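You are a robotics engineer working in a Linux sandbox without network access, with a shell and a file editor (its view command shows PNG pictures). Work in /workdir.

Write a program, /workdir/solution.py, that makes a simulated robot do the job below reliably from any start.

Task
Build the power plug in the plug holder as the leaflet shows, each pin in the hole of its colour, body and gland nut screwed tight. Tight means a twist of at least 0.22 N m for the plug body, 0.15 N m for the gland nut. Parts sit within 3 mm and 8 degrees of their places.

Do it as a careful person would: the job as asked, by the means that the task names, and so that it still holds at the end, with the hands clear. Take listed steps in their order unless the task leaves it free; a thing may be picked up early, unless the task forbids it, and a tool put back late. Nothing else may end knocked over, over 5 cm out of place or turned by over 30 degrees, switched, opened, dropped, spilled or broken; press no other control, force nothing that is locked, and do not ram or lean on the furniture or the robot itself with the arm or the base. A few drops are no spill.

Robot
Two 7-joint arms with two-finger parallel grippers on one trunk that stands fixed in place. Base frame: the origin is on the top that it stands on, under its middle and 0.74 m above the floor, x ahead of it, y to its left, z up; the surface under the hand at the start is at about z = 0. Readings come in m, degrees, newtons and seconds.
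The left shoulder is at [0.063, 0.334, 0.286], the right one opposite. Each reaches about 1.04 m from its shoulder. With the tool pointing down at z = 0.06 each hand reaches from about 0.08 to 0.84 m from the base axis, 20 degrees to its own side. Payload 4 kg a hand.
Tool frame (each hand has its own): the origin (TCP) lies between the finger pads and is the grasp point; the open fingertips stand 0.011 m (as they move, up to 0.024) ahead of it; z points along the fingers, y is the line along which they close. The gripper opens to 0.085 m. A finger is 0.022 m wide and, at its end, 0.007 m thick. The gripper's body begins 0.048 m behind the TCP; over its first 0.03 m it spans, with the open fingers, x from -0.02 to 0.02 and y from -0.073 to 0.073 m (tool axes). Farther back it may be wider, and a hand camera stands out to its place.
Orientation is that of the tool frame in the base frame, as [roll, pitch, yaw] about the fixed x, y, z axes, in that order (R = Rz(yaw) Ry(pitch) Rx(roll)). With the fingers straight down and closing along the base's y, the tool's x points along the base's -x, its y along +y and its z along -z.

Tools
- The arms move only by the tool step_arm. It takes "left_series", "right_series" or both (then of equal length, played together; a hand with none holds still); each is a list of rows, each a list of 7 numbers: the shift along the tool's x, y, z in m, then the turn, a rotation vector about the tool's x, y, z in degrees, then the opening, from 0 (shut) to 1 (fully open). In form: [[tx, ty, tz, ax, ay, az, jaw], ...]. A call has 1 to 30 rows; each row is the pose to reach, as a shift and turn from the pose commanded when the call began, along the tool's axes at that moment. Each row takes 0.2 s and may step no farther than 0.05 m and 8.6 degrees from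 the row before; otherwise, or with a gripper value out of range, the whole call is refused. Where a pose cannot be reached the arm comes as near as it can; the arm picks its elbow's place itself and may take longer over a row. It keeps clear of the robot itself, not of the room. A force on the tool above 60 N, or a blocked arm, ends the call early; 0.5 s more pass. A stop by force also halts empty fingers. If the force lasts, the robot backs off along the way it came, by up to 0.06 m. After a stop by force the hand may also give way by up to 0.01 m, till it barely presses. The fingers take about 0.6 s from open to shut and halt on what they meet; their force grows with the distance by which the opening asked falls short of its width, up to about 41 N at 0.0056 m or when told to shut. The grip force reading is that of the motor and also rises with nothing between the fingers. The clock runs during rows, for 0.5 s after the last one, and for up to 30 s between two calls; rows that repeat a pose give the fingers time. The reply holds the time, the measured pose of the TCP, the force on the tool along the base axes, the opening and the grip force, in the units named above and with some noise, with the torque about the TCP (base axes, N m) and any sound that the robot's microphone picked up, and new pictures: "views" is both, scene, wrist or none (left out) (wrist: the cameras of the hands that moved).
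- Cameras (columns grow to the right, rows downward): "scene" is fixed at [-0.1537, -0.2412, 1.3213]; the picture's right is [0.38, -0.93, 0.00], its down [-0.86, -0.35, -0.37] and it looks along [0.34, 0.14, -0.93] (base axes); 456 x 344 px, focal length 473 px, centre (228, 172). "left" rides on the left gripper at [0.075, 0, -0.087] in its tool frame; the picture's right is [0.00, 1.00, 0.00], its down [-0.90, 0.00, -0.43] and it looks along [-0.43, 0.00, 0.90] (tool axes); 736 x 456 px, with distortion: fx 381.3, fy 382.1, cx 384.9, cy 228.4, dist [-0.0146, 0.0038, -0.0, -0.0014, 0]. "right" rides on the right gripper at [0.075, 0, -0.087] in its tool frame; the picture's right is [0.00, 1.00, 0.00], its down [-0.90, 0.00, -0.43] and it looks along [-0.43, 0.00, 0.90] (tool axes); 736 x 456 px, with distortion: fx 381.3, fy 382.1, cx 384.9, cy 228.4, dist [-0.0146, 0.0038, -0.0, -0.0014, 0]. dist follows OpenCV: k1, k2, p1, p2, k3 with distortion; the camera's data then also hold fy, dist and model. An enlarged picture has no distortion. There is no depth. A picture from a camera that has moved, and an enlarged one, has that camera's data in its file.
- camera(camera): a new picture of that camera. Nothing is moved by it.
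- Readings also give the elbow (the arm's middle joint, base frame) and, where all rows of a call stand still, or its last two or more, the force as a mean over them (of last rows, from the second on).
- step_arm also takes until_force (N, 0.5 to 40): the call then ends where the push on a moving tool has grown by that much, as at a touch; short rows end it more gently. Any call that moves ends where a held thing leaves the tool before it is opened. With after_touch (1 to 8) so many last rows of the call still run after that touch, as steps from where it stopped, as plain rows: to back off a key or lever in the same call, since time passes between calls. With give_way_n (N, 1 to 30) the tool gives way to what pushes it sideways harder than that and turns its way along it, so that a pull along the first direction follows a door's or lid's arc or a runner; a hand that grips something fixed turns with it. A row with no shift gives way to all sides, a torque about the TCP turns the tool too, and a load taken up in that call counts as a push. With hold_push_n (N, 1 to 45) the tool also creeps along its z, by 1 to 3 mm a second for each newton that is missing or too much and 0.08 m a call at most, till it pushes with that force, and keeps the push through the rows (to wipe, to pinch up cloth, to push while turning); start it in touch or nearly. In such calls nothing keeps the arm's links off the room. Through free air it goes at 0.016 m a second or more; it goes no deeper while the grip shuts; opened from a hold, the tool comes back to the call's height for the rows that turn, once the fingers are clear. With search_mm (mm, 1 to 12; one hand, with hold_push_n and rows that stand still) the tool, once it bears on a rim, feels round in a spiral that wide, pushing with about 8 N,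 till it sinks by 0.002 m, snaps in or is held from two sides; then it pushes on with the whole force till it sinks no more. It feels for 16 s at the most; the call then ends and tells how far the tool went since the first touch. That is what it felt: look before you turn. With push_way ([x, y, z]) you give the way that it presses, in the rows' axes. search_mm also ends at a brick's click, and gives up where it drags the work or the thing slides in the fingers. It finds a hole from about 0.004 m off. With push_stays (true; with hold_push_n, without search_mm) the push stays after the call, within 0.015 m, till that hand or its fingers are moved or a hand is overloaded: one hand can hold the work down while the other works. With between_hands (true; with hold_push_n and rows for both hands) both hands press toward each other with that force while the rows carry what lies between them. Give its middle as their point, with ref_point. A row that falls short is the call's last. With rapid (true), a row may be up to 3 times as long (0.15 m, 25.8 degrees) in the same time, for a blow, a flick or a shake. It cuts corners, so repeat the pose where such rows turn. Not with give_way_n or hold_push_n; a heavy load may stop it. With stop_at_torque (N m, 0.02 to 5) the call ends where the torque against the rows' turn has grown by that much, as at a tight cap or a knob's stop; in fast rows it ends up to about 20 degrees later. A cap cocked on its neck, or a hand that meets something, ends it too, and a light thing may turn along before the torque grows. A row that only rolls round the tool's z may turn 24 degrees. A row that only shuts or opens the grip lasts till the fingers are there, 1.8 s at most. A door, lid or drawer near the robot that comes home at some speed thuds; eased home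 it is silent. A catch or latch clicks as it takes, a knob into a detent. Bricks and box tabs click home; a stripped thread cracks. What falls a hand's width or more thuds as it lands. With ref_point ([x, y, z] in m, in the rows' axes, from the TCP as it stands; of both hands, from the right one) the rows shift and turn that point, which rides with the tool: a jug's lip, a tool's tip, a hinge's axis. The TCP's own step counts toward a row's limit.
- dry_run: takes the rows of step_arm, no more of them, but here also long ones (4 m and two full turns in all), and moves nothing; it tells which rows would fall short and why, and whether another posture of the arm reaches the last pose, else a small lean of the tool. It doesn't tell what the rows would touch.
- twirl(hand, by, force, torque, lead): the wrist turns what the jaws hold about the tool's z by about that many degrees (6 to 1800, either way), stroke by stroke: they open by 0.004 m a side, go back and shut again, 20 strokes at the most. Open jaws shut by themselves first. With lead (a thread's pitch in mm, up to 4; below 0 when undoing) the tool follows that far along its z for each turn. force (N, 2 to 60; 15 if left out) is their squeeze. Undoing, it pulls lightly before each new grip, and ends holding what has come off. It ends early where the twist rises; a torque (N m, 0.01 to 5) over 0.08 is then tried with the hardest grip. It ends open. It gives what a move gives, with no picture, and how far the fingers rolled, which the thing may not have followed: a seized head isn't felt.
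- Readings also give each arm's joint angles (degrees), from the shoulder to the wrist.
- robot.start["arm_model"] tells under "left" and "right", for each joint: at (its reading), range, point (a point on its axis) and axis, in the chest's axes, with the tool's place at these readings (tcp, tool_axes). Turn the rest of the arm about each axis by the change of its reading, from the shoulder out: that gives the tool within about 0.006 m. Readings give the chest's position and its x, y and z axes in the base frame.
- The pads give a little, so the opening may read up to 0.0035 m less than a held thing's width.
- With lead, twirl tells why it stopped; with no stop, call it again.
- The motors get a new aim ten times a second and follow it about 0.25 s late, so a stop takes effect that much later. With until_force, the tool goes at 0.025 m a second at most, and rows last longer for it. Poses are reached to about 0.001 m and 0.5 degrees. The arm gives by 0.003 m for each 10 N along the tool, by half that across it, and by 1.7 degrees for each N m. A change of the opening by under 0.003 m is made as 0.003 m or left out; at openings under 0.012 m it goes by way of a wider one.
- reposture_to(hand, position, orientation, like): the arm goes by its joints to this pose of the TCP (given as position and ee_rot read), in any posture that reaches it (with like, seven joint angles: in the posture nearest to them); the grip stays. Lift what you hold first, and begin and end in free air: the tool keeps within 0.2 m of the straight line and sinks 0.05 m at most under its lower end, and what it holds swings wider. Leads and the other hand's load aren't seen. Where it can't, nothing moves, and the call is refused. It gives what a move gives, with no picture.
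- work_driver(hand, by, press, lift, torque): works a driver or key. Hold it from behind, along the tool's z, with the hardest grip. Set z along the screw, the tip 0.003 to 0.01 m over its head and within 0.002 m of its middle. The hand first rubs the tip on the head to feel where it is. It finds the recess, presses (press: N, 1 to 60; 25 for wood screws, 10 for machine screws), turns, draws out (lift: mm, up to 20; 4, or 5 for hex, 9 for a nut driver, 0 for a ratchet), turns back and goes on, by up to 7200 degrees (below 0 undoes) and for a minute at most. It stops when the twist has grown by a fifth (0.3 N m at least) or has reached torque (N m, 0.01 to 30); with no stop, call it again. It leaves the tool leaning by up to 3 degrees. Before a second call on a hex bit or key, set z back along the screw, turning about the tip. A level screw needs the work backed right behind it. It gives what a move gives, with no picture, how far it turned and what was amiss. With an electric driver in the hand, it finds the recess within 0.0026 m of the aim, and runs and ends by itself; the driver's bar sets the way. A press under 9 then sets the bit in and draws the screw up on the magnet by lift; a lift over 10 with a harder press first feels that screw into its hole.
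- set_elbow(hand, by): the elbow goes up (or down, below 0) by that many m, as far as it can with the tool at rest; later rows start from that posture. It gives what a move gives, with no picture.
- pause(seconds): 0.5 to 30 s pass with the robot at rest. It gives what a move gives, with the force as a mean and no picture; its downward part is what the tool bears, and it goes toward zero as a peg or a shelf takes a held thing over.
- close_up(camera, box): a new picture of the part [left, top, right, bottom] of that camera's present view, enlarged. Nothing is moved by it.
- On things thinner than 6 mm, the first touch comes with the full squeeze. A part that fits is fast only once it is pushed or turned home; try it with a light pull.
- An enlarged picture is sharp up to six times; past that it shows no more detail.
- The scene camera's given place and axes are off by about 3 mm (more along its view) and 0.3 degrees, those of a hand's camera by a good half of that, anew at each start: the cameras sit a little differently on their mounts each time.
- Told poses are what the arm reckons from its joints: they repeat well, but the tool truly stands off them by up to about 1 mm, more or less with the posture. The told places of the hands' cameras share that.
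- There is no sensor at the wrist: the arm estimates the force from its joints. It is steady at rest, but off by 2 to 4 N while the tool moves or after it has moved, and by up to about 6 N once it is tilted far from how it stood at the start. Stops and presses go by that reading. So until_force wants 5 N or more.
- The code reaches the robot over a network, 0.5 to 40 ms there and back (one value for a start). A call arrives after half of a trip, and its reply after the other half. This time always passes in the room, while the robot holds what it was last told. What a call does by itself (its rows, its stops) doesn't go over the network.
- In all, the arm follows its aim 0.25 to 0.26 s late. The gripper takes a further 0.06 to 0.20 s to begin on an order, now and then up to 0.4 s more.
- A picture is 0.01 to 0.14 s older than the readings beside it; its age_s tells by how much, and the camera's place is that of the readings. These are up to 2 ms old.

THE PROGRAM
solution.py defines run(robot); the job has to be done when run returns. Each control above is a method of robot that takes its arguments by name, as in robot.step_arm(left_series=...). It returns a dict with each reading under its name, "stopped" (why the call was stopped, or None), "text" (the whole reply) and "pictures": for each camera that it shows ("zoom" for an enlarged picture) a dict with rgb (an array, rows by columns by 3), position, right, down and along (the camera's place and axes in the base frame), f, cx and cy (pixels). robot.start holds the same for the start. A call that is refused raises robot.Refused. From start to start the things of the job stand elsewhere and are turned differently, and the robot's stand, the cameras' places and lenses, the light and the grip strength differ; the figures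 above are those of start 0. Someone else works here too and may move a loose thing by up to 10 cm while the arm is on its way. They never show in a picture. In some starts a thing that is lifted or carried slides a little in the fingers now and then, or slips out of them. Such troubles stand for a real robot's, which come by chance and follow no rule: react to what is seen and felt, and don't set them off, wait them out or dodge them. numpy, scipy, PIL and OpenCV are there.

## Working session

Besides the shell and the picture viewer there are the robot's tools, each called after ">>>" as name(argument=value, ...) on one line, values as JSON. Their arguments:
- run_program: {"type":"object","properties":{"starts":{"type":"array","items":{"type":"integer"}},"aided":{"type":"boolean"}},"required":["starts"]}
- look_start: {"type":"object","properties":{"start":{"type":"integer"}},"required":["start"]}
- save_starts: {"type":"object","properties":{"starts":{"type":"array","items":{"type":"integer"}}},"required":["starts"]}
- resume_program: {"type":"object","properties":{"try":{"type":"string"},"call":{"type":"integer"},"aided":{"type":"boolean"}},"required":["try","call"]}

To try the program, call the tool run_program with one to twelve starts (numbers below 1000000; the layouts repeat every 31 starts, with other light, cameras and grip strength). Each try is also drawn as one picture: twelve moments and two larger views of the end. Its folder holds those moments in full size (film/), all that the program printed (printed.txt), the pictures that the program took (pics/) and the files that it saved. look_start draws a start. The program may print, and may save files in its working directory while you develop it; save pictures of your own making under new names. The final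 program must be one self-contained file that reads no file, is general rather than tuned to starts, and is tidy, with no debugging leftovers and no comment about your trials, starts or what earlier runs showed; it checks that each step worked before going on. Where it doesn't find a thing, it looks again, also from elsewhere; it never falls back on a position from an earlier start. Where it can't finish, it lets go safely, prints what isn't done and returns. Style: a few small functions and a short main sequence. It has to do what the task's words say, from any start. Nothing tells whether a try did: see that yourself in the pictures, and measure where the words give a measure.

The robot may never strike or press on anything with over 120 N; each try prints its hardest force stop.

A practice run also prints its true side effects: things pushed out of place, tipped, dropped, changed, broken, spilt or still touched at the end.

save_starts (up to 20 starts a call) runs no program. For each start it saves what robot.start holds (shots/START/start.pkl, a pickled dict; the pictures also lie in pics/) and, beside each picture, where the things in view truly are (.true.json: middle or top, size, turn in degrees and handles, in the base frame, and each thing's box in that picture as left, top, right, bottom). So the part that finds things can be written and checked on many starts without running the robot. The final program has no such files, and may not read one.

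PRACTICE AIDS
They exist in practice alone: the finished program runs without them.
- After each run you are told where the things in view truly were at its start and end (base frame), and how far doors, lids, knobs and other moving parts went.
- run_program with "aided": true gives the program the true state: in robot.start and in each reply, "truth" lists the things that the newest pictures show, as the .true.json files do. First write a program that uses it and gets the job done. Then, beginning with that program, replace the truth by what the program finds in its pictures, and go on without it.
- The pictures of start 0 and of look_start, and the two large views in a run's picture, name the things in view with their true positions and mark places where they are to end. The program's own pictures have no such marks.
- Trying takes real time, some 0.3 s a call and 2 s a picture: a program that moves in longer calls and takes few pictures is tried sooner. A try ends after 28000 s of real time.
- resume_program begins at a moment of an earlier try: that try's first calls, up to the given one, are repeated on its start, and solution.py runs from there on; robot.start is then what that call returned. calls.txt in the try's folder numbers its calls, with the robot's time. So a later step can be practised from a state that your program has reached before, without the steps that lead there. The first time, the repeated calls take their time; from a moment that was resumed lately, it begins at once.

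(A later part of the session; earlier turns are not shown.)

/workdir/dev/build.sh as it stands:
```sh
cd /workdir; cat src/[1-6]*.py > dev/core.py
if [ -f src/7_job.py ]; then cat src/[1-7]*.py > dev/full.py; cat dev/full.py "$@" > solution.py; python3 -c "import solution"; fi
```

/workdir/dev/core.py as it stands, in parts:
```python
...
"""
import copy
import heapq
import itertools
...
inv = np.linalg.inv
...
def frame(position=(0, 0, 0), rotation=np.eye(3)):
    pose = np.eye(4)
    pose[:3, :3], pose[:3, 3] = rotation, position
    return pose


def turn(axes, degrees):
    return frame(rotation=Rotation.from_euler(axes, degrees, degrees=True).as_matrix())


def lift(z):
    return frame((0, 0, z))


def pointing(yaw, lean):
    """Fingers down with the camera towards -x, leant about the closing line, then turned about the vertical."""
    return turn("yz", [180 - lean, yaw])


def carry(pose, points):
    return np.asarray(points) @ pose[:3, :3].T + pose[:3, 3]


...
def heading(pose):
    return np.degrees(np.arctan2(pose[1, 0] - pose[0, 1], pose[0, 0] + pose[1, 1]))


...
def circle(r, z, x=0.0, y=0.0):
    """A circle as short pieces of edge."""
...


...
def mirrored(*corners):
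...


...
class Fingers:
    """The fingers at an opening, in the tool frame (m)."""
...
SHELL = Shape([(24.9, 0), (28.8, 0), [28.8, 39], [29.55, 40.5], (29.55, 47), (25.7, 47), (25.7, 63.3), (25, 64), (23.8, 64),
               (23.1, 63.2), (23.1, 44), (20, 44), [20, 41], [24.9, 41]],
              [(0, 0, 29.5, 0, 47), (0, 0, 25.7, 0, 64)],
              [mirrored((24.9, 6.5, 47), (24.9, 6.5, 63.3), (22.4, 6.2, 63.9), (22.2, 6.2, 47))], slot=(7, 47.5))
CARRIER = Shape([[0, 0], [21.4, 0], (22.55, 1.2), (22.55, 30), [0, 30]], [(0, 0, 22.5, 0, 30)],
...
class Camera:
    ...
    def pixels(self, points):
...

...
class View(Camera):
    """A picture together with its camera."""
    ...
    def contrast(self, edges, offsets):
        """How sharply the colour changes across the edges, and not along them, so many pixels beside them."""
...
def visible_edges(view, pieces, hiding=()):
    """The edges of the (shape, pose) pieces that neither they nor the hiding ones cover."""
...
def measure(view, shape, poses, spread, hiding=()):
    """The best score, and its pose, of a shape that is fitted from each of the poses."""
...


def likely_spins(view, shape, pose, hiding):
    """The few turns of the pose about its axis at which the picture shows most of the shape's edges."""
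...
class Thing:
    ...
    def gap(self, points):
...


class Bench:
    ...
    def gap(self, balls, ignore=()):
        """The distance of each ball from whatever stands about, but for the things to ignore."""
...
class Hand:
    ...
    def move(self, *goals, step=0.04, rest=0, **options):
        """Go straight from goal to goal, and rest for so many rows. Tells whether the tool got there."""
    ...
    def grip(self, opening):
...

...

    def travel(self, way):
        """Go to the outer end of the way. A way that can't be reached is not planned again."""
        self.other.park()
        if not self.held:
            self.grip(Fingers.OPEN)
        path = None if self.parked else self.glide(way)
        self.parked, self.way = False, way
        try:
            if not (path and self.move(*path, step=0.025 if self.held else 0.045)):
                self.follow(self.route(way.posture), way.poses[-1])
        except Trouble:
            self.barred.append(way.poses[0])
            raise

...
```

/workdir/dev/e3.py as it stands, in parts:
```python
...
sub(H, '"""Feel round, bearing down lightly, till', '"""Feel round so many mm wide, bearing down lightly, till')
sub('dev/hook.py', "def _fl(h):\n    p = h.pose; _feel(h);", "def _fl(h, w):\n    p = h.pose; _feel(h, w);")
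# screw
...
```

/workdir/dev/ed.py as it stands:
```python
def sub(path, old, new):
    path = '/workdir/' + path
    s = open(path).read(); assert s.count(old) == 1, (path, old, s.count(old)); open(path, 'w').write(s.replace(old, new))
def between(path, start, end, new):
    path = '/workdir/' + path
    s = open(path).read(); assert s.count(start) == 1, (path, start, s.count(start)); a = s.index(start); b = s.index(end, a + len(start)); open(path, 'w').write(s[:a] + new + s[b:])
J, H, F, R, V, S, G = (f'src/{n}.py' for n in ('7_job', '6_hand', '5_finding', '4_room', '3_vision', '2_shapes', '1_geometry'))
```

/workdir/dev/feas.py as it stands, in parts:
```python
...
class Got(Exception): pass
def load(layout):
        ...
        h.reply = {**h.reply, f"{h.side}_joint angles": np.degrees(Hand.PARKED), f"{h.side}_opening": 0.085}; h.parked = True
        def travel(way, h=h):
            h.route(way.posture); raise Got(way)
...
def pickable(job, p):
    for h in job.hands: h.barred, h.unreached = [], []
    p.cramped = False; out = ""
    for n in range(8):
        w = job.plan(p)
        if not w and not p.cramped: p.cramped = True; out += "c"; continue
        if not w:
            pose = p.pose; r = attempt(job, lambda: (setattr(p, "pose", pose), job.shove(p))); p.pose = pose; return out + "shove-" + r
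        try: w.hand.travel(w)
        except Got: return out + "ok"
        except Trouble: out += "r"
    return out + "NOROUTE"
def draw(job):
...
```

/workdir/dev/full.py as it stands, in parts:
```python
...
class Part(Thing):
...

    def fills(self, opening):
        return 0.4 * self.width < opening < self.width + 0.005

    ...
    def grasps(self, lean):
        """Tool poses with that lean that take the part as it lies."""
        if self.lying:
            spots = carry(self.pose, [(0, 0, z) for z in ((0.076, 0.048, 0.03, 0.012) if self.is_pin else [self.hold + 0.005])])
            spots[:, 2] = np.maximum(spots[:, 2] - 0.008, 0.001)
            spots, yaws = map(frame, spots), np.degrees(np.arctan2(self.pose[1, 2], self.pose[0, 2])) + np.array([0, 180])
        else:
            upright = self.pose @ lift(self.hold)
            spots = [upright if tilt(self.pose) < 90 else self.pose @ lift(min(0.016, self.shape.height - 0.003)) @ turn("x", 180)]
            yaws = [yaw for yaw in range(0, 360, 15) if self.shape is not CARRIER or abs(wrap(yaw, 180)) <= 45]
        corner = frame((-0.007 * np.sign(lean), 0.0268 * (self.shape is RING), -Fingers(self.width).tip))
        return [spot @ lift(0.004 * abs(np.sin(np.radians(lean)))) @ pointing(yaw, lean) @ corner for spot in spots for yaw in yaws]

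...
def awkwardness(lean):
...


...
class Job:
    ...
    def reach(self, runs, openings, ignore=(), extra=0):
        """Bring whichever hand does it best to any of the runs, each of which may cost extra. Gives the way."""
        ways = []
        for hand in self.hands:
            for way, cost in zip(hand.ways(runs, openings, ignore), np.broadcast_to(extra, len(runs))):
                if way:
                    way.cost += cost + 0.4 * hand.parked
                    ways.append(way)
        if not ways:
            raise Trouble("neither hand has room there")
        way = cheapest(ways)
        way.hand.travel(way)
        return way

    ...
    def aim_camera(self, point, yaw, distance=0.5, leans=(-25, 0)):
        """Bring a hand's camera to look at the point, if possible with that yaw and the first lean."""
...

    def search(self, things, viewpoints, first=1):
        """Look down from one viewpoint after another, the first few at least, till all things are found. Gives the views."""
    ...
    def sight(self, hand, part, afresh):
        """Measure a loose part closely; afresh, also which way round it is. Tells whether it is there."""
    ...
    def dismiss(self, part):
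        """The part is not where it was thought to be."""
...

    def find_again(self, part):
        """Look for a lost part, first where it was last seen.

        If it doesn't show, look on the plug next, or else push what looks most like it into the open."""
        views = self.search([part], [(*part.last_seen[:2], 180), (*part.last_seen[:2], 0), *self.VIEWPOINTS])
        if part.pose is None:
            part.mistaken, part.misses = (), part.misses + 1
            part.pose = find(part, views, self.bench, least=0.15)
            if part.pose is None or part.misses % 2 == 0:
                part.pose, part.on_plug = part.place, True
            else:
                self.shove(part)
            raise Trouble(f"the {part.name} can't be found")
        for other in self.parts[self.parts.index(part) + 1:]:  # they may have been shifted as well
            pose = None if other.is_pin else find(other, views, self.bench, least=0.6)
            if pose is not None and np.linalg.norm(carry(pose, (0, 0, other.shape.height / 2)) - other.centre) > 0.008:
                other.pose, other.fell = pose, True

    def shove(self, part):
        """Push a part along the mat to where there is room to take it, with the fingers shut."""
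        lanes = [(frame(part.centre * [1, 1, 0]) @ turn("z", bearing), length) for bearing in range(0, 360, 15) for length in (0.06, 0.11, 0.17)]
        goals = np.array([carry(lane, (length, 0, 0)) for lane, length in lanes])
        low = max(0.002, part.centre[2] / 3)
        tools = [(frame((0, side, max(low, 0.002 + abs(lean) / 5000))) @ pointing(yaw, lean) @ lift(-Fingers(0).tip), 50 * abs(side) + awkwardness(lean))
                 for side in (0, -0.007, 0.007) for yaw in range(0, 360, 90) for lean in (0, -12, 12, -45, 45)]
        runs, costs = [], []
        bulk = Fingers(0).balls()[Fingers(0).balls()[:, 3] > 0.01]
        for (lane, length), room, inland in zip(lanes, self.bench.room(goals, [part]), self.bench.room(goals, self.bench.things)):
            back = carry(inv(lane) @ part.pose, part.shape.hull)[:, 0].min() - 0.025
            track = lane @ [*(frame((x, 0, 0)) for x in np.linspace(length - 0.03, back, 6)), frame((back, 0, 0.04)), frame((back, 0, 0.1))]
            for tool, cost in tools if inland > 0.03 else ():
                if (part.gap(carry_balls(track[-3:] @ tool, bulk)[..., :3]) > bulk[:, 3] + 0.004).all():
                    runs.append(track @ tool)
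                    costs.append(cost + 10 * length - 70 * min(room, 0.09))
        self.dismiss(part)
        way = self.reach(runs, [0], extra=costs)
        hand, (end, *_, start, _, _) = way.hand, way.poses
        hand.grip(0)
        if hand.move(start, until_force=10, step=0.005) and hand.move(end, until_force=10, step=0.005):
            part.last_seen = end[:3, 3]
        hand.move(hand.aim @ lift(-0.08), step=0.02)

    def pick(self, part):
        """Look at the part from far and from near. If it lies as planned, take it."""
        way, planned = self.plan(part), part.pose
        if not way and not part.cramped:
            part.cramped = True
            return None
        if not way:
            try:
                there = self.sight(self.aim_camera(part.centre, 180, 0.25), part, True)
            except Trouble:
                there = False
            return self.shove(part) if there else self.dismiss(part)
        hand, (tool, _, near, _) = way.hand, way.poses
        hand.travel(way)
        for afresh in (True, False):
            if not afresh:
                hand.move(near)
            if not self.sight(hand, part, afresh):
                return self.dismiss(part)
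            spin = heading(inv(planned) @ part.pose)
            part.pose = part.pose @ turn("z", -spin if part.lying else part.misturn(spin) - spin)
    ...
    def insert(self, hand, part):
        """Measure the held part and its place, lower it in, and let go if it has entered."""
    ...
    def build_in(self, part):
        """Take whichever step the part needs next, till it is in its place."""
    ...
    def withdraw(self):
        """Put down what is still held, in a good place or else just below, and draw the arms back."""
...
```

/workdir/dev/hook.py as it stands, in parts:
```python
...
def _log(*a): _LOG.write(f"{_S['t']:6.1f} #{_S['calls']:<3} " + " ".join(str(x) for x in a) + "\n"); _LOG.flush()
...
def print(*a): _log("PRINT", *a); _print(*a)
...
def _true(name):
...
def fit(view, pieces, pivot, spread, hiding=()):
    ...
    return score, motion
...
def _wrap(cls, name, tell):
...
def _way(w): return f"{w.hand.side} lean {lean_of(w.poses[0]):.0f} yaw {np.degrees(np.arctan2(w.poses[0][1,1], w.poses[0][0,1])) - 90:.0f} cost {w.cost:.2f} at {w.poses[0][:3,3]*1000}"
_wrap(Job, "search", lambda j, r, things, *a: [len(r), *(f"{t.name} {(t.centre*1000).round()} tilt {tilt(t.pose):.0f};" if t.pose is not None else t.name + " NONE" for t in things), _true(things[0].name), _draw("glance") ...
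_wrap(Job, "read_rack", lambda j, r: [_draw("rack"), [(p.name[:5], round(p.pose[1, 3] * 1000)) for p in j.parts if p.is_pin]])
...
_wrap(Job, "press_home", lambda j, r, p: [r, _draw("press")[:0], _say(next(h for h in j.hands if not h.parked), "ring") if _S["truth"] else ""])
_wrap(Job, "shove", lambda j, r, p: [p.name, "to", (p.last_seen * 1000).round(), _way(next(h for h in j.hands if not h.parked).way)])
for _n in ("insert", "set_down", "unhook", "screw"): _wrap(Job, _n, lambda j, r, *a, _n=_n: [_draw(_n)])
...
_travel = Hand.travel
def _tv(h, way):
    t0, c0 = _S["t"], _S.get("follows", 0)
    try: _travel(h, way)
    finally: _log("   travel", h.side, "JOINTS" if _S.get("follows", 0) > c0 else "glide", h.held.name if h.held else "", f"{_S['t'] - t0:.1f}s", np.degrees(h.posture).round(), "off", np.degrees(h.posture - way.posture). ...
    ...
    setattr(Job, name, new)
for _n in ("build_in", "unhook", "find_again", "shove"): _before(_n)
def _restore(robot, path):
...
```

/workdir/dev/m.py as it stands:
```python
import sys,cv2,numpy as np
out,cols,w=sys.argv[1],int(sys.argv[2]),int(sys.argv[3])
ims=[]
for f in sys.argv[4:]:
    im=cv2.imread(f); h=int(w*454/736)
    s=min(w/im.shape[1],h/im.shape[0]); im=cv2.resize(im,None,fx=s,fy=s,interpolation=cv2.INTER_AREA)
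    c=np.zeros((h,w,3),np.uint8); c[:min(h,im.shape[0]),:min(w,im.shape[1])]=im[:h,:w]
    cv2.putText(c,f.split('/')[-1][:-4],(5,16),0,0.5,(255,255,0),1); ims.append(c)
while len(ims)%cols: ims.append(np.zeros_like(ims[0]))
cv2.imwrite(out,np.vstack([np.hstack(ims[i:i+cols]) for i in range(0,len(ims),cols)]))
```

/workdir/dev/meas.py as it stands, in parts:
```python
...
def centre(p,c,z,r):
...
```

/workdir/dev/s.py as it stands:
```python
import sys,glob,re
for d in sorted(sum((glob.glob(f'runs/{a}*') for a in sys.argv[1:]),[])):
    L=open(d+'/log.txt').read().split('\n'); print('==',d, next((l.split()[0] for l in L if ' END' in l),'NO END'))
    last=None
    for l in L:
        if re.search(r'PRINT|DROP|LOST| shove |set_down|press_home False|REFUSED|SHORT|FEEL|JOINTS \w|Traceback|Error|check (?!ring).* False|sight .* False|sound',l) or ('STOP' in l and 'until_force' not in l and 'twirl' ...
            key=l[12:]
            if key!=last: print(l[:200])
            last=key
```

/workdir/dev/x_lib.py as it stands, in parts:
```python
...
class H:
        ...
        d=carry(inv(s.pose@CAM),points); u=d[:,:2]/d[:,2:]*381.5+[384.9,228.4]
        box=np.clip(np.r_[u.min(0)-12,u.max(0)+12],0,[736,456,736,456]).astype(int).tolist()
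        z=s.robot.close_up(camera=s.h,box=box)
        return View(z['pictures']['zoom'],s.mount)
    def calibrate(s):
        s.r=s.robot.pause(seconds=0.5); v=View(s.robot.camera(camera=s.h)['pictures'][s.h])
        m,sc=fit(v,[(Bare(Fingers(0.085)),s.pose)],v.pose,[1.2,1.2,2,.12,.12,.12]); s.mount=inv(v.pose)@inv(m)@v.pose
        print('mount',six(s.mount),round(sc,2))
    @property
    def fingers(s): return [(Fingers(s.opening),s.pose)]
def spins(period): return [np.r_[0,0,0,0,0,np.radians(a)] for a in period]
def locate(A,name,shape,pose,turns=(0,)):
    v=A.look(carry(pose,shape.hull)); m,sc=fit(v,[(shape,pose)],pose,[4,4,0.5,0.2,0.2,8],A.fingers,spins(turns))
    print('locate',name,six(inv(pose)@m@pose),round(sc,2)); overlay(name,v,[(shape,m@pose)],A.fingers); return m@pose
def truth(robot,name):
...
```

```bash
cd /workdir/dev && cp -r ../src src_v4 && python3 - <<'E'
from ed import *
between(J, '    def shove(self, part):', '    def pick(self, part):', '''    def draw(self, part):
        """Press on a part with the fingers shut, and draw it along the mat to where there is more room to take it."""
        hull = carry(part.pose, part.shape.hull)
        top = hull[:, 2].max()
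        shifts = [carry(turn("z", bearing), (length, 0, 0)) for bearing in range(0, 360, 20) for length in (0.03, 0.08, 0.15)]
        lanes = np.linspace(shifts, 0, 5, axis=1)
        room = self.bench.room(part.centre + lanes, [part])
        gaps = self.bench.gap(np.insert(hull + lanes[:, :, None], 3, 0, axis=-1), [part]).min(2)
        free = np.flatnonzero((gaps.min(1) > gaps[:, -1] - 0.003) & (room.min(1) > room[:, -1] - 0.005))
        gains = 70 * np.minimum(room[:, 0], 0.09) - 10 * np.linalg.norm(shifts, axis=1)
        runs, costs = [], []
        for (x, y, _), yaw, lean in itertools.product(part.spots, range(0, 360, 30), self.LEANS):
            tool = frame((x, y, top + abs(lean) / 5000)) @ pointing(yaw, lean) @ lift(-Fingers(0).tip)
            for lane in sorted(free, key=lambda lane: -gains[lane])[:12]:
                runs.append([*(frame(shift) @ tool for shift in lanes[lane, ::2]), lift(0.015) @ tool, lift(0.015) @ tool @ lift(-0.06)])
                costs.append(awkwardness(lean) - gains[lane])
        self.dismiss(part)
        way = self.reach(runs, [0], [part], costs)
        hand, (end, _, start, near, _) = way.hand, way.poses
        hand.move(near)
        hand.move(lift(-min(top, 0.012)) @ start, until_force=7, step=0.003)
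        hand.move(lift(-0.003) @ hand.aim)
        hand.move(frame((end - start)[:3, 3]) @ hand.aim, until_force=20, step=0.005)
        hand.move(lift(0.02) @ hand.aim, lift(0.02) @ hand.aim @ lift(-0.06), step=0.02)

''')
between(J, '        if not way and not part.cramped:', '        hand, (tool, _, near, _)', '''        if not way:
            return self.make_room(part)
''')
sub(J, '    def pick(self, part):', '''    def make_room(self, part):
        """First look at the mat round a part that can't be taken, and allow for a closer fit. Failing that, move the part."""
        if not part.cramped:
            part.cramped = True
            return self.search([], [(*part.centre[:2], 180)])
        with contextlib.suppress(Trouble):
            if not self.sight(self.aim_camera(part.centre, 180, 0.25), part, True):
                return self.dismiss(part)
        self.draw(part)

    def pick(self, part):''')
sub(J, 'self.shove(part)\n            raise', 'self.draw(part)\n            raise')
sub(J, 'or else push what looks most like it into the open', 'or else draw what looks most like it into the open')
sub(G, 'import copy\n', 'import contextlib\nimport copy\n')
sub(J, '''            spots = carry(self.pose, [(0, 0, z) for z in ((0.076, 0.048, 0.03, 0.012) if self.is_pin else [self.hold + 0.005])])
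''', '''            spots = self.spots
''')
sub(J, '''    def fills(self, opening):''', '''    @property
    def spots(self):
        """The points on its axis at which it may be taken while it lies."""
        return carry(self.pose, [(0, 0, z) for z in ((0.076, 0.048, 0.03, 0.012) if self.is_pin else [self.hold + 0.005])])

    def fills(self, opening):''')
sub(J, "        way.hand.travel(way)\n        return way", "        way.hand.travel(way, Fingers.OPEN if any(openings) else 0)\n        return way")
sub(H, "    def travel(self, way):", "    def travel(self, way, opening=Fingers.OPEN):")
sub(H, "        if not self.held:\n            self.grip(Fingers.OPEN)", "        if not self.held:\n            self.grip(opening)")
sub('dev/hook.py', '_wrap(Job, "shove", lambda j, r, p: [p.name, "to", (p.last_seen * 1000).round(),', '_wrap(Job, "draw", lambda j, r, p: [p.name, "from", (p.last_seen * 1000).round(),')
sub('dev/hook.py', '"find_again", "shove")', '"find_again", "draw")')
sub('dev/hook.py', 'def _tv(h, way):', 'def _tv(h, way, *a):'); sub('dev/hook.py', 'try: _travel(h, way)', 'try: _travel(h, way, *a)')
sub('dev/hook.py', '_true(things[0].name)', '_true(things[0].name) if things else ""')
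sub('dev/s.py', '| shove |', '| draw |')
sub('dev/feas.py', 'job.shove(p)', 'job.draw(p)'); sub('dev/feas.py', 'def travel(way, h=h):', 'def travel(way, *a, h=h):\n            h.reply[f"{h.side}_opening"] = a[0] if a else 0.085')
E
cd .. && sh dev/build.sh dev/hook.py && cd dev && cp f0.txt f0a.txt && cp f1.txt f1a.txt; (timeout 550 python3 cov.py 1 150 > f0.txt 2>&1 &) ; timeout 550 python3 cov.py 2 150 > f1.txt 2>&1; sleep 10; cat f0.txt f1.txt | awk '{print $3, $4}' | sort | uniq -c; cat f0.txt f1.txt | grep  "NO" | sort -k3,3 -k2,2 | head -120
```

```text
      1 base cok
      2 base cshove-NO
     17 base cshove-ok
     31 base ok
      1 carton cok
      8 carton cshove-ok
      6 carton ok
      9 holder cok
      2 holder cshove-ok
     55 holder ok
      6 leaflet cok
     12 leaflet cshove-ok
     36 leaflet ok
      7 mast cok
     17 mast cshove-ok
     23 mast ok
      1 mast rcok
      3 rack cok
     13 rack cshove-ok
     33 rack ok
11 carrier base cshove-NO [  1. 380.  22.] -71
5 pin base cshove-NO [-12. 303.   7.] -22
```

```bash
cd /workdir && cat > dev/res.sh <<'E'
# usage: res.sh run call [last part]
cd /workdir; cat > dev/x_res.py <<F

def run(robot):
    job, by = _restore(robot, "$1/st/$2.pkl")
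    try:
        for part in job.parts[len(job.stack) - 1:]:
            job.build_in(part)
            if part.name == "$3": break
    except Trouble as t: print("Not done", t)
    job.withdraw(); _log("END")
F
sh dev/build.sh dev/hook.py dev/x_res.py
E
ls runs/055_start88/st | tr '\n' ' '; sh dev/res.sh 055_start88 92 shell
```

```text
1063.pkl 1099.pkl 1166.pkl 154.pkl 197.pkl 255.pkl 329.pkl 34.pkl 373.pkl 444.pkl 48.pkl 520.pkl 556.pkl 625.pkl 700.pkl 736.pkl 802.pkl 877.pkl 92.pkl 921.pkl 989.pkl 
```

>>> resume_program(try="055_start88", call=92, aided=true)

```text
start 88: the program ran to its end; ended at 955 s after 293 calls; force stops 0; side effects: none; picture: runs/058_start88/film.png
truly, at the start (base frame, m): plug shell middle [0.252, 0.115, 0.032], turned 82.0 degrees; contact carrier middle [0.355, 0.554, 0.015], turned -25.0 degrees; pin retainer middle [0.231, 0.437, 0.006], turned 131.0 degrees; sealing ring middle [0.229, 0.345, 0.004], turned 148.0 degrees; clamping cage middle [0.145, -0.187, 0.012], turned -157.0 degrees; cable grommet middle [0.361, -0.141, 0.013], turned -81.0 degrees; plug body middle [0.405, 0.288, 0.03], turned 146.0 degrees; gland nut middle [0.3, 0.028, 0.017], turned 21.0 degrees; parts carton middle [0.605, -0.24, 0.075], turned -92.0 degrees; leaflet middle [0.59, 0.144, 0.133], turned -93.0 degrees
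truly, at the end (base frame, m): plug shell middle [0.238, 0.225, 0.042], turned -90.0 degrees; contact carrier middle [0.355, 0.554, 0.015], turned -25.0 degrees; green contact pin middle [0.23, -0.148, 0.049], turned -90.0 degrees; brown contact pin middle [0.23, -0.034, 0.048], turned -90.0 degrees; black contact pin middle [0.23, -0.186, 0.048], turned -90.0 degrees; grey contact pin middle [0.23, -0.072, 0.048], turned -90.0 degrees; blue contact pin middle [0.23, -0.11, 0.048], turned -90.0 degrees; pin retainer middle [0.231, 0.437, 0.006], turned 131.0 degrees; sealing ring middle [0.229, 0.345, 0.004], turned 148.0 degrees; clamping cage middle [0.145, -0.187, 0.012], turned -157.0 degrees; cable grommet middle [0.361, -0.141, 0.013], turned -81.0 degrees; plug body middle [0.405, 0.288, 0.03], turned 146.0 degrees; gland nut middle [0.3, 0.028, 0.017], turned 21.0 degrees
No look at [0.28, -0.26]: no clear route for the left arm.
```

```bash
cd /workdir && grep -v "travel" runs/058_start88/log.txt | cut -c1-170 | head -70
```

```text
   0.0 #0   STATE build_in shell
   0.0 #0   STATE find_again shell
 206.8 #11  PRINT No look at [0.28, -0.26]: no clear route for the left arm.
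 206.8 #11  search 2 shell [-71.  41.  30.] tilt 90; true [-73.  39.  28.] yaw -27 tilt 89  [[-1.3, 0.4, 4.0], [0.1, -0.4, -1.5]] [12.8s]
 206.8 #11  plan shell None [0.0s]
 233.3 #16  search 1   [[-1.3, 0.4, 4.0], [0.1, -0.4, -1.5]] [0.6s]
 233.3 #16  plan shell None [0.1s]
 233.3 #16  STATE draw shell
 254.3 #23     step_arm STOP stopped in row 10 (left hand): until_force [-0.9 -2.6  3.8] z 0.0789 []
 260.4 #26  draw shell from [-71.  41.  30.] left lean 60 yaw -60 cost 0.17 at [-63.22 135.11  82.66] [3.1s]
 260.4 #26  STATE find_again shell
 340.4 #61  search 8 shell [-76.  61.  32.] tilt 0; true [-73.  50.  28.] yaw -29 tilt 88  [[-0.9, 0.4, 3.4], [0.1, -0.4, -1.5]] [11.0s]
 340.4 #61  plan shell right lean 15 yaw -86 cost 1.22 at [-75.88  58.77  53.26] [0.6s]
 370.9 #69  sight shell True o12 [0.21, 0.26, 0.18, 0.26, 0.22, 0.17, 0.14, 0.17, 0.27, 0.2, 0.15, 0.15, 0.14, 0.18, 0.34, 0.34, 0.36, 0.17, 0.18, 0.18, 0.25, 0.18, 0.2, 
 370.9 #69  plan shell None [0.1s]
 370.9 #69  STATE draw shell
 384.9 #73     step_arm STOP stopped in row 9 (right hand): until_force [0.5 1.3 0.2] z 0.0816 []
 391.1 #76  draw shell from [-73.  51.  29.] right lean 15 yaw -90 cost -2.12 at [-54.13 133.68  85.22] [1.5s]
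 391.1 #76  STATE find_again shell
 448.2 #104 search 5 shell [-86.  39.  30.] tilt 90; true [-83.  37.  28.] yaw -27 tilt 89  [[-0.9, 0.4, 3.4], [0.1, -0.4, -1.5]] [5.7s]
 448.2 #104 plan shell None [0.1s]
 448.2 #104 STATE draw shell
 475.1 #112    step_arm STOP stopped in row 9 (left hand): until_force [-0.3 -0.1  1.8] z 0.0819 []
 481.2 #115 draw shell from [-86.  39.  30.] left lean 45 yaw -60 cost -0.24 at [-85.13 135.01  84.61] [1.5s]
 481.2 #115 STATE find_again shell
 540.9 #139 search 5 shell [-82.  55.  32.] tilt 0; true [-80.  51.  28.] yaw -25 tilt 88  [[-1.1, 0.4, 3.7], [0.1, -0.4, -1.5]] [11.5s]
 540.9 #139 plan shell right lean 15 yaw -86 cost 1.78 at [-81.71  53.58  53.26] [0.5s]
 562.1 #146 sight shell True o23 [0.2, 0.3, 0.17, 0.27, 0.28, 0.18, 0.12, 0.14, 0.17, 0.19, 0.18, 0.15, 0.15, 0.23, 0.37, 0.37, 0.23, 0.16, 0.13, 0.2, 0.23, 0.15, 0.22, 0
 562.1 #146 plan shell None [0.1s]
 592.3 #155 sight shell True o24 [0.8, 0.39, 0.2, 0.23, 0.78, 0.16, 0.15, 0.14, 0.14, 0.17, 0.15, 0.11, 0.15, 0.2, 0.43, 0.36, 0.2, 0.15, 0.16, 0.14, 0.2, 0.21, 0.14, 0.1
 592.3 #155 STATE draw shell
 628.5 #165    step_arm STOP stopped in row 10 (right hand): until_force [0.1 0.3 1.2] z 0.0818 []
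 634.6 #168 draw shell from [-79.  51.  28.] right lean 15 yaw -90 cost -0.89 at [-60.7  134.42  84.33] [3.4s]
 634.6 #168 STATE find_again shell
 660.3 #181 search 2 shell [-79.  59.  30.] tilt 90; true [-79.  57.  29.] yaw -33 tilt 88  [[-1.1, 0.4, 3.7], [0.1, -0.4, -1.5]] [1.5s]
 660.3 #181 plan shell None [0.1s]
 675.7 #185 sight shell True o27 [0.81, 0.44, 0.19, 0.14, 0.28, 0.21, 0.15, 0.16, 0.32, 0.27, 0.17, 0.22, 0.17, 0.17, 0.39, 0.57, 0.4, 0.19, 0.17, 0.17, 0.24, 0.27, 0.22,
 675.7 #185 STATE draw shell
 691.4 #187 REFUSED left from [86.4, -23.8, -64.2, 97.3, 23.2, 76.8, -82.9] [-0.1825, 0.1283, 0.4742] to [69.0, -39.0, -71.0, 65.0, 29.0, 108.0, -33.0] [-0.162, 0.247, 0.
 710.9 #197    step_arm STOP stopped in row 10 (right hand): until_force [1.7 0.8 1.9] z 0.082 []
 717.0 #200 draw shell from [-78.  59.  28.] right lean 15 yaw -90 cost -1.80 at [-33.71 132.63  84.64] [3.5s]
 717.0 #200 STATE find_again shell
 724.6 #205 search 1 shell [-73.  72.  30.] tilt 90; true [-74.  72.  30.] yaw 162 tilt 88  [[-1.1, 0.4, 3.7], [0.1, -0.4, -1.5]] [0.6s]
 724.6 #205 plan shell left lean -45 yaw -201 cost 1.98 at [-73.67  79.08  40.98] [1.5s]
 738.2 #208 REFUSED left from [70.7, -23.1, -41.5, 86.0, 74.9, 107.9, 28.8] [0.182, 0.1826, 0.7529] to [94.0, -19.0, -40.0, 122.0, 78.0, 108.0, 89.0] [0.172, 0.127, 0.619
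 749.0 #213 sight shell True o29 [0.75, 0.34, 0.19, 0.25, 0.34, 0.23, 0.13, 0.15, 0.15, 0.21, 0.17, 0.17, 0.18, 0.19, 0.35, 0.32, 0.24, 0.19, 0.17, 0.16, 0.18, 0.24, 0.2,
 757.2 #216 sight shell True o30 [0.79] [ 1.  -0.6 -0.1 -0.1 -0.4 -0. ] [-73.6  72.7  28.4] yaw -21.4 tilt 88 true [-74.  72.  30.] yaw 162 tilt 88 [0.1s]
 810.0 #229    step_arm STOP stopped in row 12 (left hand): until_force [-0.1 -1.3  0.4] z 0.0433 []
 810.0 #229    let_go shell part at [-123.2  311.9   20.5   94.7   25.3  -69.3] [-0.1 -1.3  0.4]
 812.6 #231 set_down  [6.7s]
 812.6 #231 plan shell right lean 30 yaw -120 cost 0.18 at [384.23 -52.67  43.4 ] [6.6s]
 835.0 #239 sight shell True o31 [0.59, 0.39, 0.25, 0.2, 0.14, 0.2, 0.21, 0.59, 0.58, 0.56, 0.21, 0.19, 0.16, 0.15, 0.25, 0.24, 0.14, 0.15, 0.25, 0.35, 0.39, 0.42, 0.23, 
 843.7 #242 sight shell True o32 [0.57] [-0.3  0.1  0.2  0.1 -0.   0. ] [381.2 -57.9  28.4] yaw 89.5 tilt 88 true [383. -59.  29.] yaw 48 tilt 88 [0.1s]
 858.4 #248    step_arm STOP stopped in row 12 (right hand): until_force [-2.2 -2.4 -1. ] z 0.0406 []
 858.4 #248    let_go shell part at [ 60.6 124.2  -9.2  -0.1  -0.2  29.7] [-2.2 -2.4 -1. ]
 861.0 #250 set_down  [0.7s]
 861.0 #250 plan shell right lean -0 yaw -15 cost 0.31 at [180.   100.    51.06] [0.5s]
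 866.1 #254 sight shell True o33 [0.56, 0.39, 0.52, 0.38, 0.22, 0.2, 0.21, 0.24, 0.15, 0.22, 0.17, 0.19, 0.17, 0.19, 0.18, 0.19, 0.22, 0.2, 0.23, 0.22, 0.21, 0.22, 0.21, 
 866.1 #254 plan shell right lean 0 yaw -128 cost 0.19 at [180.5   99.43  50.94] [0.6s]
 878.4 #257 sight shell True o34 [0.51, 0.41, 0.47, 0.42, 0.16, 0.17, 0.16, 0.17, 0.15, 0.18, 0.16, 0.19, 0.17, 0.22, 0.14, 0.23, 0.24, 0.14, 0.23, 0.21, 0.21, 0.25, 0.22
 878.4 #257 plan shell right lean 0 yaw -204 cost 0.07 at [180.05  99.36  51.19] [0.5s]
 889.5 #260 sight shell True o35 [0.5, 0.38, 0.49, 0.4, 0.15, 0.16, 0.22, 0.22, 0.17, 0.21, 0.23, 0.23, 0.27, 0.23, 0.21, 0.19, 0.23, 0.16, 0.17, 0.22, 0.18, 0.17, 0.24, 
 889.5 #260 plan shell right lean 0 yaw -248 cost 0.08 at [180.2   99.62  51.48] [0.5s]
 899.8 #263 sight shell True o36 [0.61, 0.29, 0.6, 0.37, 0.22, 0.21, 0.22, 0.19, 0.19, 0.27, 0.22, 0.26, 0.18, 0.2, 0.2, 0.23, 0.18, 0.12, 0.2, 0.19, 0.21, 0.17, 0.18, 0.
 899.8 #263 plan shell right lean 0 yaw -209 cost 0.07 at [180.3   99.79  50.67] [0.5s]
 910.0 #266 sight shell True o37 [0.51, 0.46, 0.49, 0.4, 0.14, 0.18, 0.2, 0.19, 0.16, 0.2, 0.21, 0.24, 0.28, 0.22, 0.19, 0.19, 0.22, 0.15, 0.19, 0.22, 0.2, 0.17, 0.23, 0.
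 910.0 #266 plan shell right lean 0 yaw -248 cost 0.07 at [180.12  99.44  51.28] [0.5s]
 920.0 #269 sight shell True o38 [0.64, 0.32, 0.62, 0.41, 0.21, 0.22, 0.21, 0.2, 0.18, 0.26, 0.25, 0.26, 0.18, 0.2, 0.18, 0.24, 0.15, 0.19, 0.2, 0.21, 0.19, 0.16, 0.18, 0
 929.1 #272 sight shell True o39 [0.58] [-0.1 -0.   0.3 -0.  -0.1 -0.1] [180.3  99.9  32. ] yaw 97.3 tilt 0 true [180. 102.  32.] yaw 97 tilt 0 [0.1s]
 939.7 #279 sight_held shell o40 [0.61, 0.61, 0.61, 0.61, 0.61, 0.61, 0.62, 0.62, 0.6] [ 0.   0.2 -2.4  0.1 -2.9  0.2] right lean -0 yaw -165 cost 0.11 at [240.53 223.79 
```

```bash
cd /workdir && grep "sight shell" runs/058_start88/log.txt | tail -7 | sed -E 's/\[0\.[0-9, .]*(, [0-9.]+, [0-9.]+, [0-9.]+, [0-9.]+, [0-9.]+, [0-9.]+\])/\1/' | cut -c1-250; python3 dev/m.py dev/a.png 3 480 runs/058_start88/o03[3-8]_*.jpg
```

```text
 866.1 #254 sight shell True o33 , 0.42, 0.42, 0.42, 0.61, 0.55, 0.56] [-0.  -0.  -0.1  0.   0.  -0.7] [180.5  99.4  31.9] yaw 97.4 tilt 0 true [180. 102.  32.] yaw 97 tilt 0 [7.1s]
 878.4 #257 sight shell True o34 , 0.44, 0.44, 0.44, 0.51, 0.49, 0.48] [-0.1  0.5  0.1  0.2 -0.  -0.7] [180.   99.3  32.1] yaw 125.7 tilt 0 true [180. 102.  32.] yaw 97 tilt 0 [7.1s]
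 889.5 #260 sight shell True o35 , 0.46, 0.46, 0.46, 0.53, 0.56, 0.55] [-0.  -0.  -0.1  0.   0.   2.7] [180.2  99.6  32.4] yaw 96.6 tilt 0 true [180. 102.  32.] yaw 97 tilt 0 [7.1s]
 899.8 #263 sight shell True o36 , 0.41, 0.43, 0.42, 0.63, 0.6, 0.64] [-0.   0.  -0.1  0.  -0.  -6.4] [180.2  99.8  31.6] yaw 15.9 tilt 0 true [180. 102.  32.] yaw 97 tilt 0 [7.2s]
 910.0 #266 sight shell True o37 , 0.49, 0.49, 0.49, 0.56, 0.54, 0.52] [ 0.  -0.   0.1 -0.   0.1  2. ] [180.1  99.5  32.2] yaw 96.6 tilt 0 true [180. 102.  32.] yaw 97 tilt 0 [7.0s]
 920.0 #269 sight shell True o38 , 0.49, 0.49, 0.49, 0.64, 0.62, 0.63] [ 0.   0.  -0.1  0.  -0.   0. ] [180.2 100.   31.7] yaw 97.4 tilt 0 true [180. 102.  32.] yaw 97 tilt 0 [7.1s]
 929.1 #272 sight shell True o39 [0.58] [-0.1 -0.   0.3 -0.  -0.1 -0.1] [180.3  99.9  32. ] yaw 97.3 tilt 0 true [180. 102.  32.] yaw 97 tilt 0 [0.1s]
```

View /workdir/dev/a.png

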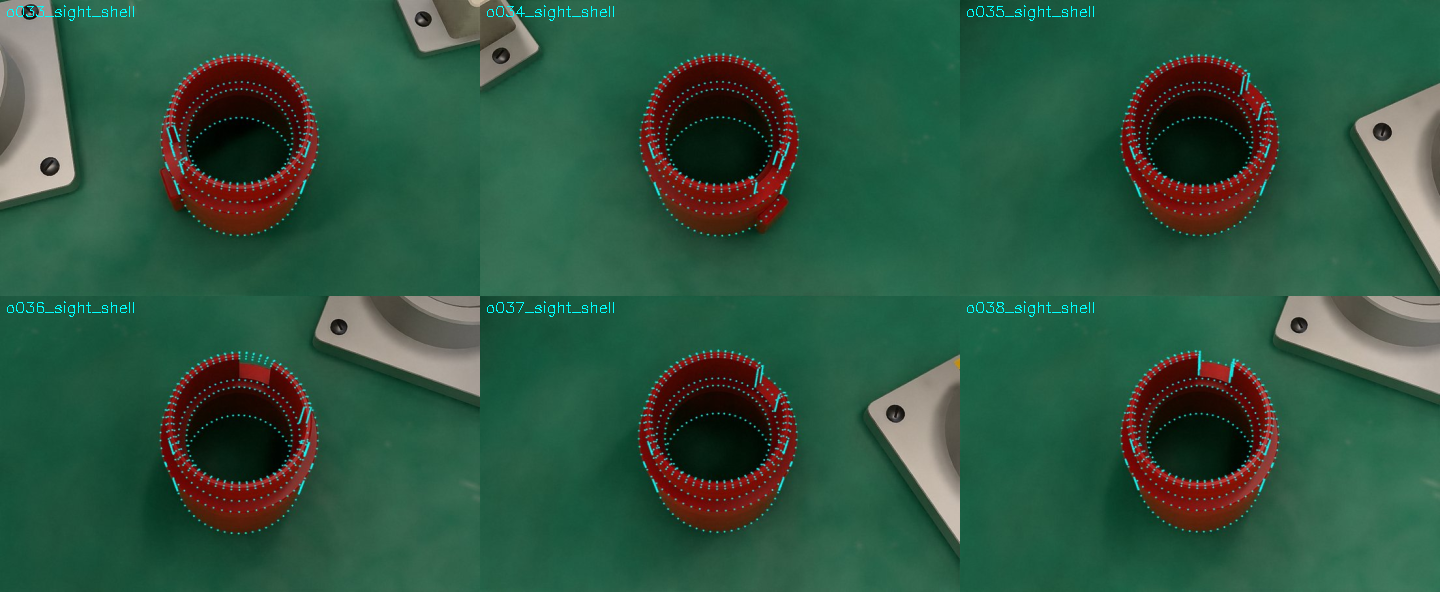

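```bash
cd /workdir && python3 - <<'E'
import glob,re
for name,per in (('shell',360),('carrier',360),('retainer',72)):
    n=0;bad=[]
    for d in sorted(glob.glob('runs/05*_start*')):
        for l in open(d+'/log.txt'):
            m=re.search(r'sight %s True (o\d+) .* yaw (\S+) tilt (\d+) true .* yaw (\S+) tilt (\d+)'%name,l)
            if m and int(m[3])<10:
                n+=1; e=(float(m[2])-float(m[4])+per/2)%per-per/2
                if abs(e)>5: bad.append((d[5:],m[1],round(e)))
    print(name,n,len(bad),bad[:30])
E
ls runs/058_start88/pics | tail -30 | tr '\n' ' '
```

```text
shell 198 16 [('050_start22', 'o9', 61), ('052_start36', 'o9', -120), ('052_start57', 'o9', 30), ('053_start69', 'o9', -29), ('053_start69', 'o11', 29), ('053_start72', 'o10', 123), ('053_start73', 'o9', -30), ('053_start76', 'o10', 30), ('053_start76', 'o12', 30), ('053_start76', 'o14', 30), ('053_start76', 'o15', -155), ('053_start77', 'o9', -79), ('053_start78', 'o23', -30), ('055_start82', 'o9', -30), ('058_start88', 'o34', 29), ('058_start88', 'o36', -81)]
carrier 189 0 []
retainer 149 3 [('051_start37', 'o76', 35), ('051_start37', 'o77', 36), ('051_start37', 'o78', 36)]
354_zoom.json 354_zoom.png 357_zoom.json 357_zoom.png 382_zoom.json 382_zoom.png 385_zoom.json 385_zoom.png 398_zoom.json 398_zoom.png 401_zoom.json 401_zoom.png 404_zoom.json 404_zoom.png 407_zoom.json 407_zoom.png 410_zoom.json 410_zoom.png 414_zoom.json 414_zoom.png 417_zoom.json 417_zoom.png 424_zoom.json 424_zoom.png 425_zoom.json 425_zoom.png 432_zoom.json 432_zoom.png 433_zoom.json 433_zoom.png 
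```

```bash
cd /workdir/dev && cat > t21.py <<'E'
from off import *
import re
def zoom(f):
    j = json.load(open(f[:-3] + 'json')); j['rgb'] = cv2.imread(f)[:, :, ::-1]
    return View(j, frame(j['position'], Rotation.from_matrix(np.array([j['right'], j['down'], j['along']]).T).as_matrix()))
def data():
    for d in sorted(glob.glob('/workdir/runs/05[0-5]_start*')):
        L = open(d + '/log.txt').read().split('\n'); zs = sorted(glob.glob(d + '/pics/*zoom.png'), key=lambda f: int(os.path.basename(f).split('_')[0]))
        if not any('read_rack' in l for l in L): continue
        k = next(l for l in L if 'read_rack' in l).count('|') + 1
        for l in L:
            if 'sight shell' in l:
                m = re.search(r'True .* \[([^\[]*)\] yaw (\S+) tilt 0 true .* yaw (\S+) tilt 0', l)
                if m and l.count(',') >= 3: yield d[14:], zs[k], frame(np.array([*map(float, m[1].split()[:2]), 0]) / 1000) @ turn("z", float(m[3]))
                k += 1
            elif 'sight_held' in l: break
if __name__ == "__main__":
    out = []
    for name, f, pose in data():
        v = zoom(f); s, pose = measure(v, SHELL, [pose], [4, 4, 1, 0.3, 0.3, 0.01]); eye = carry(inv(pose), v.eye); b = np.degrees(np.arctan2(eye[1], eye[0]))
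        out.append((name, f, pose, s, b))
    pickle.dump(out, open('shells.pkl', 'wb')); print(len(out), np.round([o[3] for o in out], 2), np.round([o[4] for o in out]))
    ims = []
    for name, f, pose, s, b in sorted(out, key=lambda o: abs(o[4]))[:48:8]:
        v = zoom(f); im = cv2.resize(v.rgb[:, :, ::-1], None, fx=1, fy=1).copy()
        for u in v.pixels(carry(pose, np.array([(x, y, z) for x in (29, 34) for y in (-7, 7) for z in (0, 10, 20)]) / 1000)): cv2.circle(im, tuple(np.int32(u * 8)), 10, (255, 255, 0), -1, cv2.LINE_AA, 3)
        c = np.int32(v.pixels(carry(pose, (0.03, 0, 0.01)))); im = np.pad(im, ((150, 150), (150, 150), (0, 0)))[c[1] + 50:c[1] + 250, c[0] + 50:c[0] + 250]
        ims.append(cv2.resize(im, None, fx=2.4, fy=2.4, interpolation=cv2.INTER_CUBIC)[::-1, ::-1])
    cv2.imwrite('a.png', np.vstack([np.hstack(ims[:3]), np.hstack(ims[3:])]))
E
python3 t21.py
```

```text
130 [0.57 0.61 0.56 0.59 0.58 0.59 0.56 0.52 0.57 0.58 0.58 0.55 0.6  0.61 0.62 0.61 0.63 0.69 0.64 0.57 0.55 0.51 0.55 0.56 0.58 0.57 0.55 0.73 0.57 0.7  0.65 0.56 0.57 0.54 0.71 0.62 0.59 0.58 0.69
 0.66 0.64 0.59 0.51 0.55 0.58 0.6  0.55 0.6  0.51 0.49 0.52 0.59 0.58 0.66 0.74 0.69 0.55 0.55 0.54 0.53 0.56 0.65 0.66 0.65 0.64 0.66 0.71 0.51 0.53 0.57 0.51 0.59 0.67 0.7  0.53 0.62 0.58 0.57
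 0.57 0.61 0.58 0.57 0.58 0.51 0.53 0.58 0.59 0.61 0.56 0.62 0.57 0.6  0.57 0.59 0.54 0.55 0.59 0.55 0.56 0.55 0.63 0.6  0.59 0.56 0.58 0.55 0.57 0.51 0.55 0.55 0.54 0.53 0.56 0.67 0.69 0.58 0.57
 0.63 0.65 0.59 0.74 0.5  0.55 0.56 0.72 0.66 0.55 0.55 0.66 0.69] [ 132.   45.  -75.   29.  109.  121. -150.   68.   -1.  122.  -19.  150.  103.  125.  110.  110.  -61.  105.  -60.  -88. -163.   12.  -76.  115.  120.  133.  149.  -99.  132.  -95. -135.  -21. -105.
  121.  101.  113.  136. -104.  -31.  169.  -38.  125.  -59.  -17.  -67.  -75.   72.  120.  -99. -150.  168.   91.  122.  -62.  135.  119.  139.  -16.  127.   31.  180.  -26.  168.  -29.  -30.  -69.
  134.   39.   89.  104.   29.  105.   -2.   44.   77.  150. -174. -164.  108. -180. -102. -165. -164.   10.  -74. -171. -164.  141.  104.  135.  104.  135.  104.  134.  -66.   74.   -8. -125. -135.
   29. -104.  -90.   33.  121. -180.  166.  -27.  -74.   19.  120.  150.  120.  121. -143. -135.  133.  -16.  102.  120.  -95.  136.   62. -104.  125.  105.  110.  146. -105.  -41.  150.]
```

View /workdir/dev/a.png

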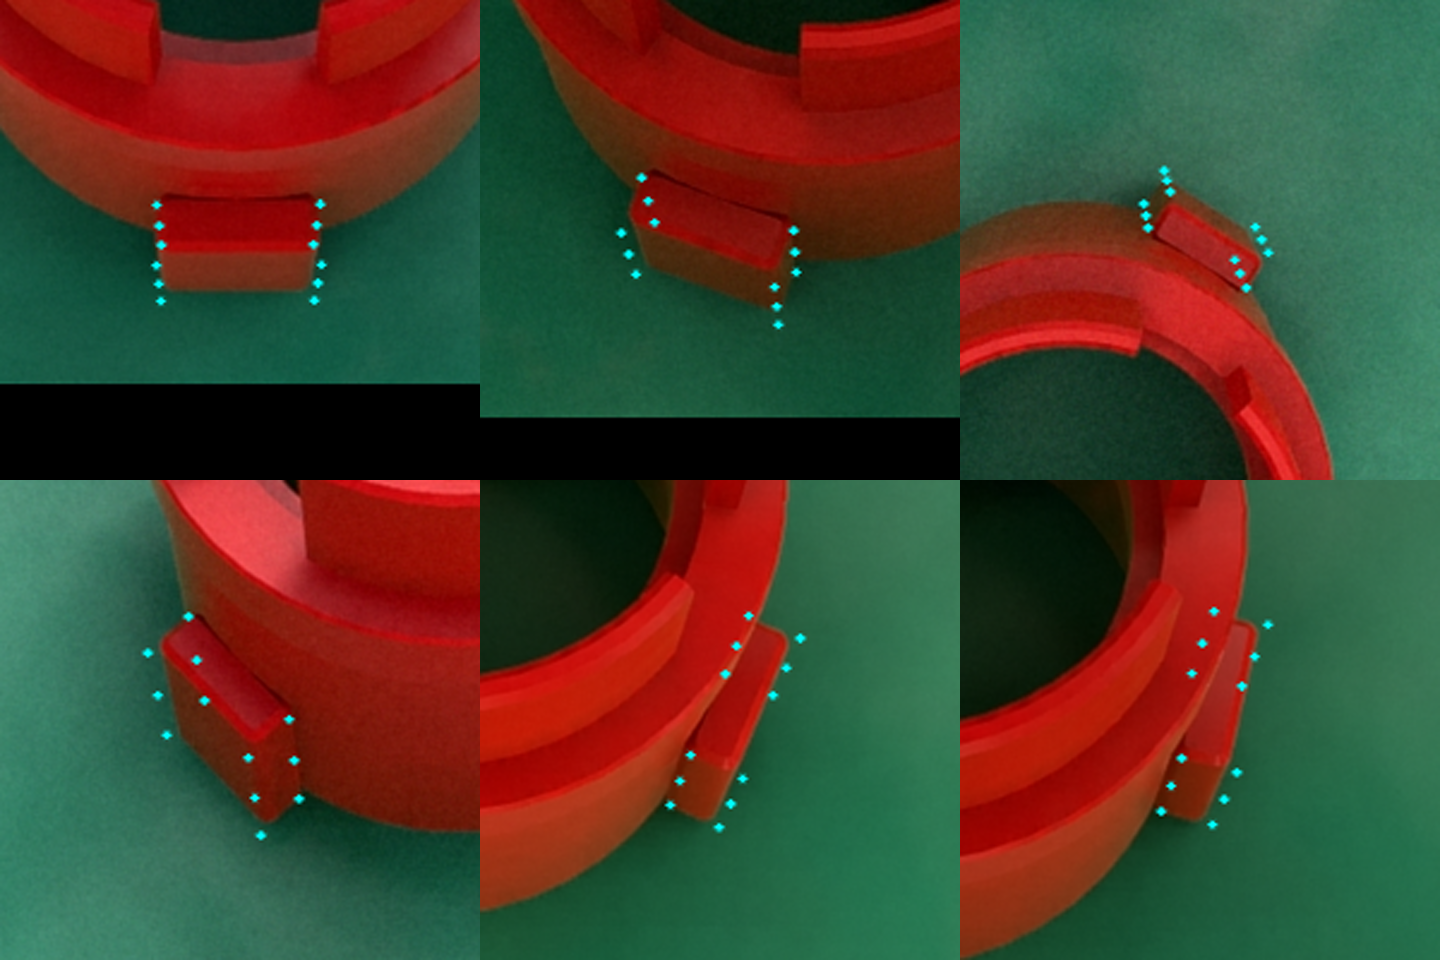

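```bash
cd /workdir/dev && cat > t22.py <<'E'
from t21 import *
D = pickle.load(open('shells.pkl', 'rb')); V = [zoom(d[1]) for d in D]
def lug(x, y, a, b): return [mirrored((28.2, y, b), (x, y, b), (x, 0, b)), mirrored((x, y, b), (x, y, a), (x, 0, a))]
class Only:
    def __init__(s, e): s.e = np.concatenate(e) / 1000
    def edges(s, eye): return s.e
    def holds(s, p): return SHELL.holds(p)
def q(par):
    o = Only(lug(*par)); out = []
    for v, d in zip(V, D):
        if abs(d[4]) < 100:
            e = visible_edges(v, [(o, d[2])])
            if len(e): c = v.contrast(e, np.array([0.]))[:, 0]; out.append(np.mean(c / (c + 0.01)))
    return np.mean(out)
par = np.array([33, 7, 1, 21.])
for it in range(2):
    for i, st in enumerate((0.15, 0.15, 0.5, 0.5)):
        c = [par + np.eye(4)[i] * st * k for k in range(-3, 4)]; s = [q(p) for p in c]; par = c[np.argmax(s)]
    print(par, max(s))
base = SHELL.fixed
for label_, fixed in (("old", base), ("lug", np.concatenate([base, *lug(*par)]))):
    SHELL.fixed = fixed; errs = []; first = []
    for v, d in zip(V, D):
        _, p = measure(v, SHELL, [d[2] @ turn("z", 100)], [4, 4, 1, 0.3, 0.3, 8])
        c = likely_spins(v, SHELL, p, []); s, p = measure(v, SHELL, c, [1, 1, 1, 0.3, 0.3, 4])
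        errs.append(heading(inv(d[2]) @ p)); first.append(heading(inv(d[2]) @ c[0]))
    errs, first = np.array(errs), np.array(first); print(label_, [(round(D[i][4]), round(errs[i])) for i in np.flatnonzero(abs(errs) > 5)], "sd", errs[abs(errs) < 5].std(), "first", [(round(D[i][4]), round(first[i])) for i in np.flatnonzero(abs(first) > 7)])
E
python3 t22.py
```

```text
[33.    6.55  1.   20.  ] 0.7405526289014219
[33.   6.7  1.  20. ] 0.7409600298972946
old [(132, -140), (103, 28), (-17, 35), (168, -117), (139, -135), (127, 30), (39, -29), (-164, 124), (-102, -30), (104, 30), (104, 30), (135, -155), (104, 30), (134, -156), (29, -30)] sd 0.4085193024150525 first [(-105, -31), (-17, -52), (39, -32), (104, 34), (-102, -32), (29, -33)]
lug [(120, -156), (121, -155)] sd 0.4807937576361788 first [(122, 32), (103, 7), (120, -158), (-99, -26), (122, 33), (120, 31), (120, 31), (121, -158), (133, 32)]
```

```bash
cd /workdir/dev && python3 - <<'E'
from ed import *
sub(S, "[mirrored((24.9, 6.5, 47), (24.9, 6.5, 63.3), (22.4, 6.2, 63.9), (22.2, 6.2, 47))], slot=(7, 47.5))",
"""[mirrored((24.9, 6.5, 47), (24.9, 6.5, 63.3), (22.4, 6.2, 63.9), (22.2, 6.2, 47)),
               mirrored((28.2, 6.7, 20), (33, 6.7, 20), (33, 0, 20)), mirrored((33, 6.7, 20), (33, 6.7, 1), (33, 0, 1))],
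              slot=(7, 47.5))""")
E
sh res.sh 055_start87 274 body
```

```text
(no output)
```

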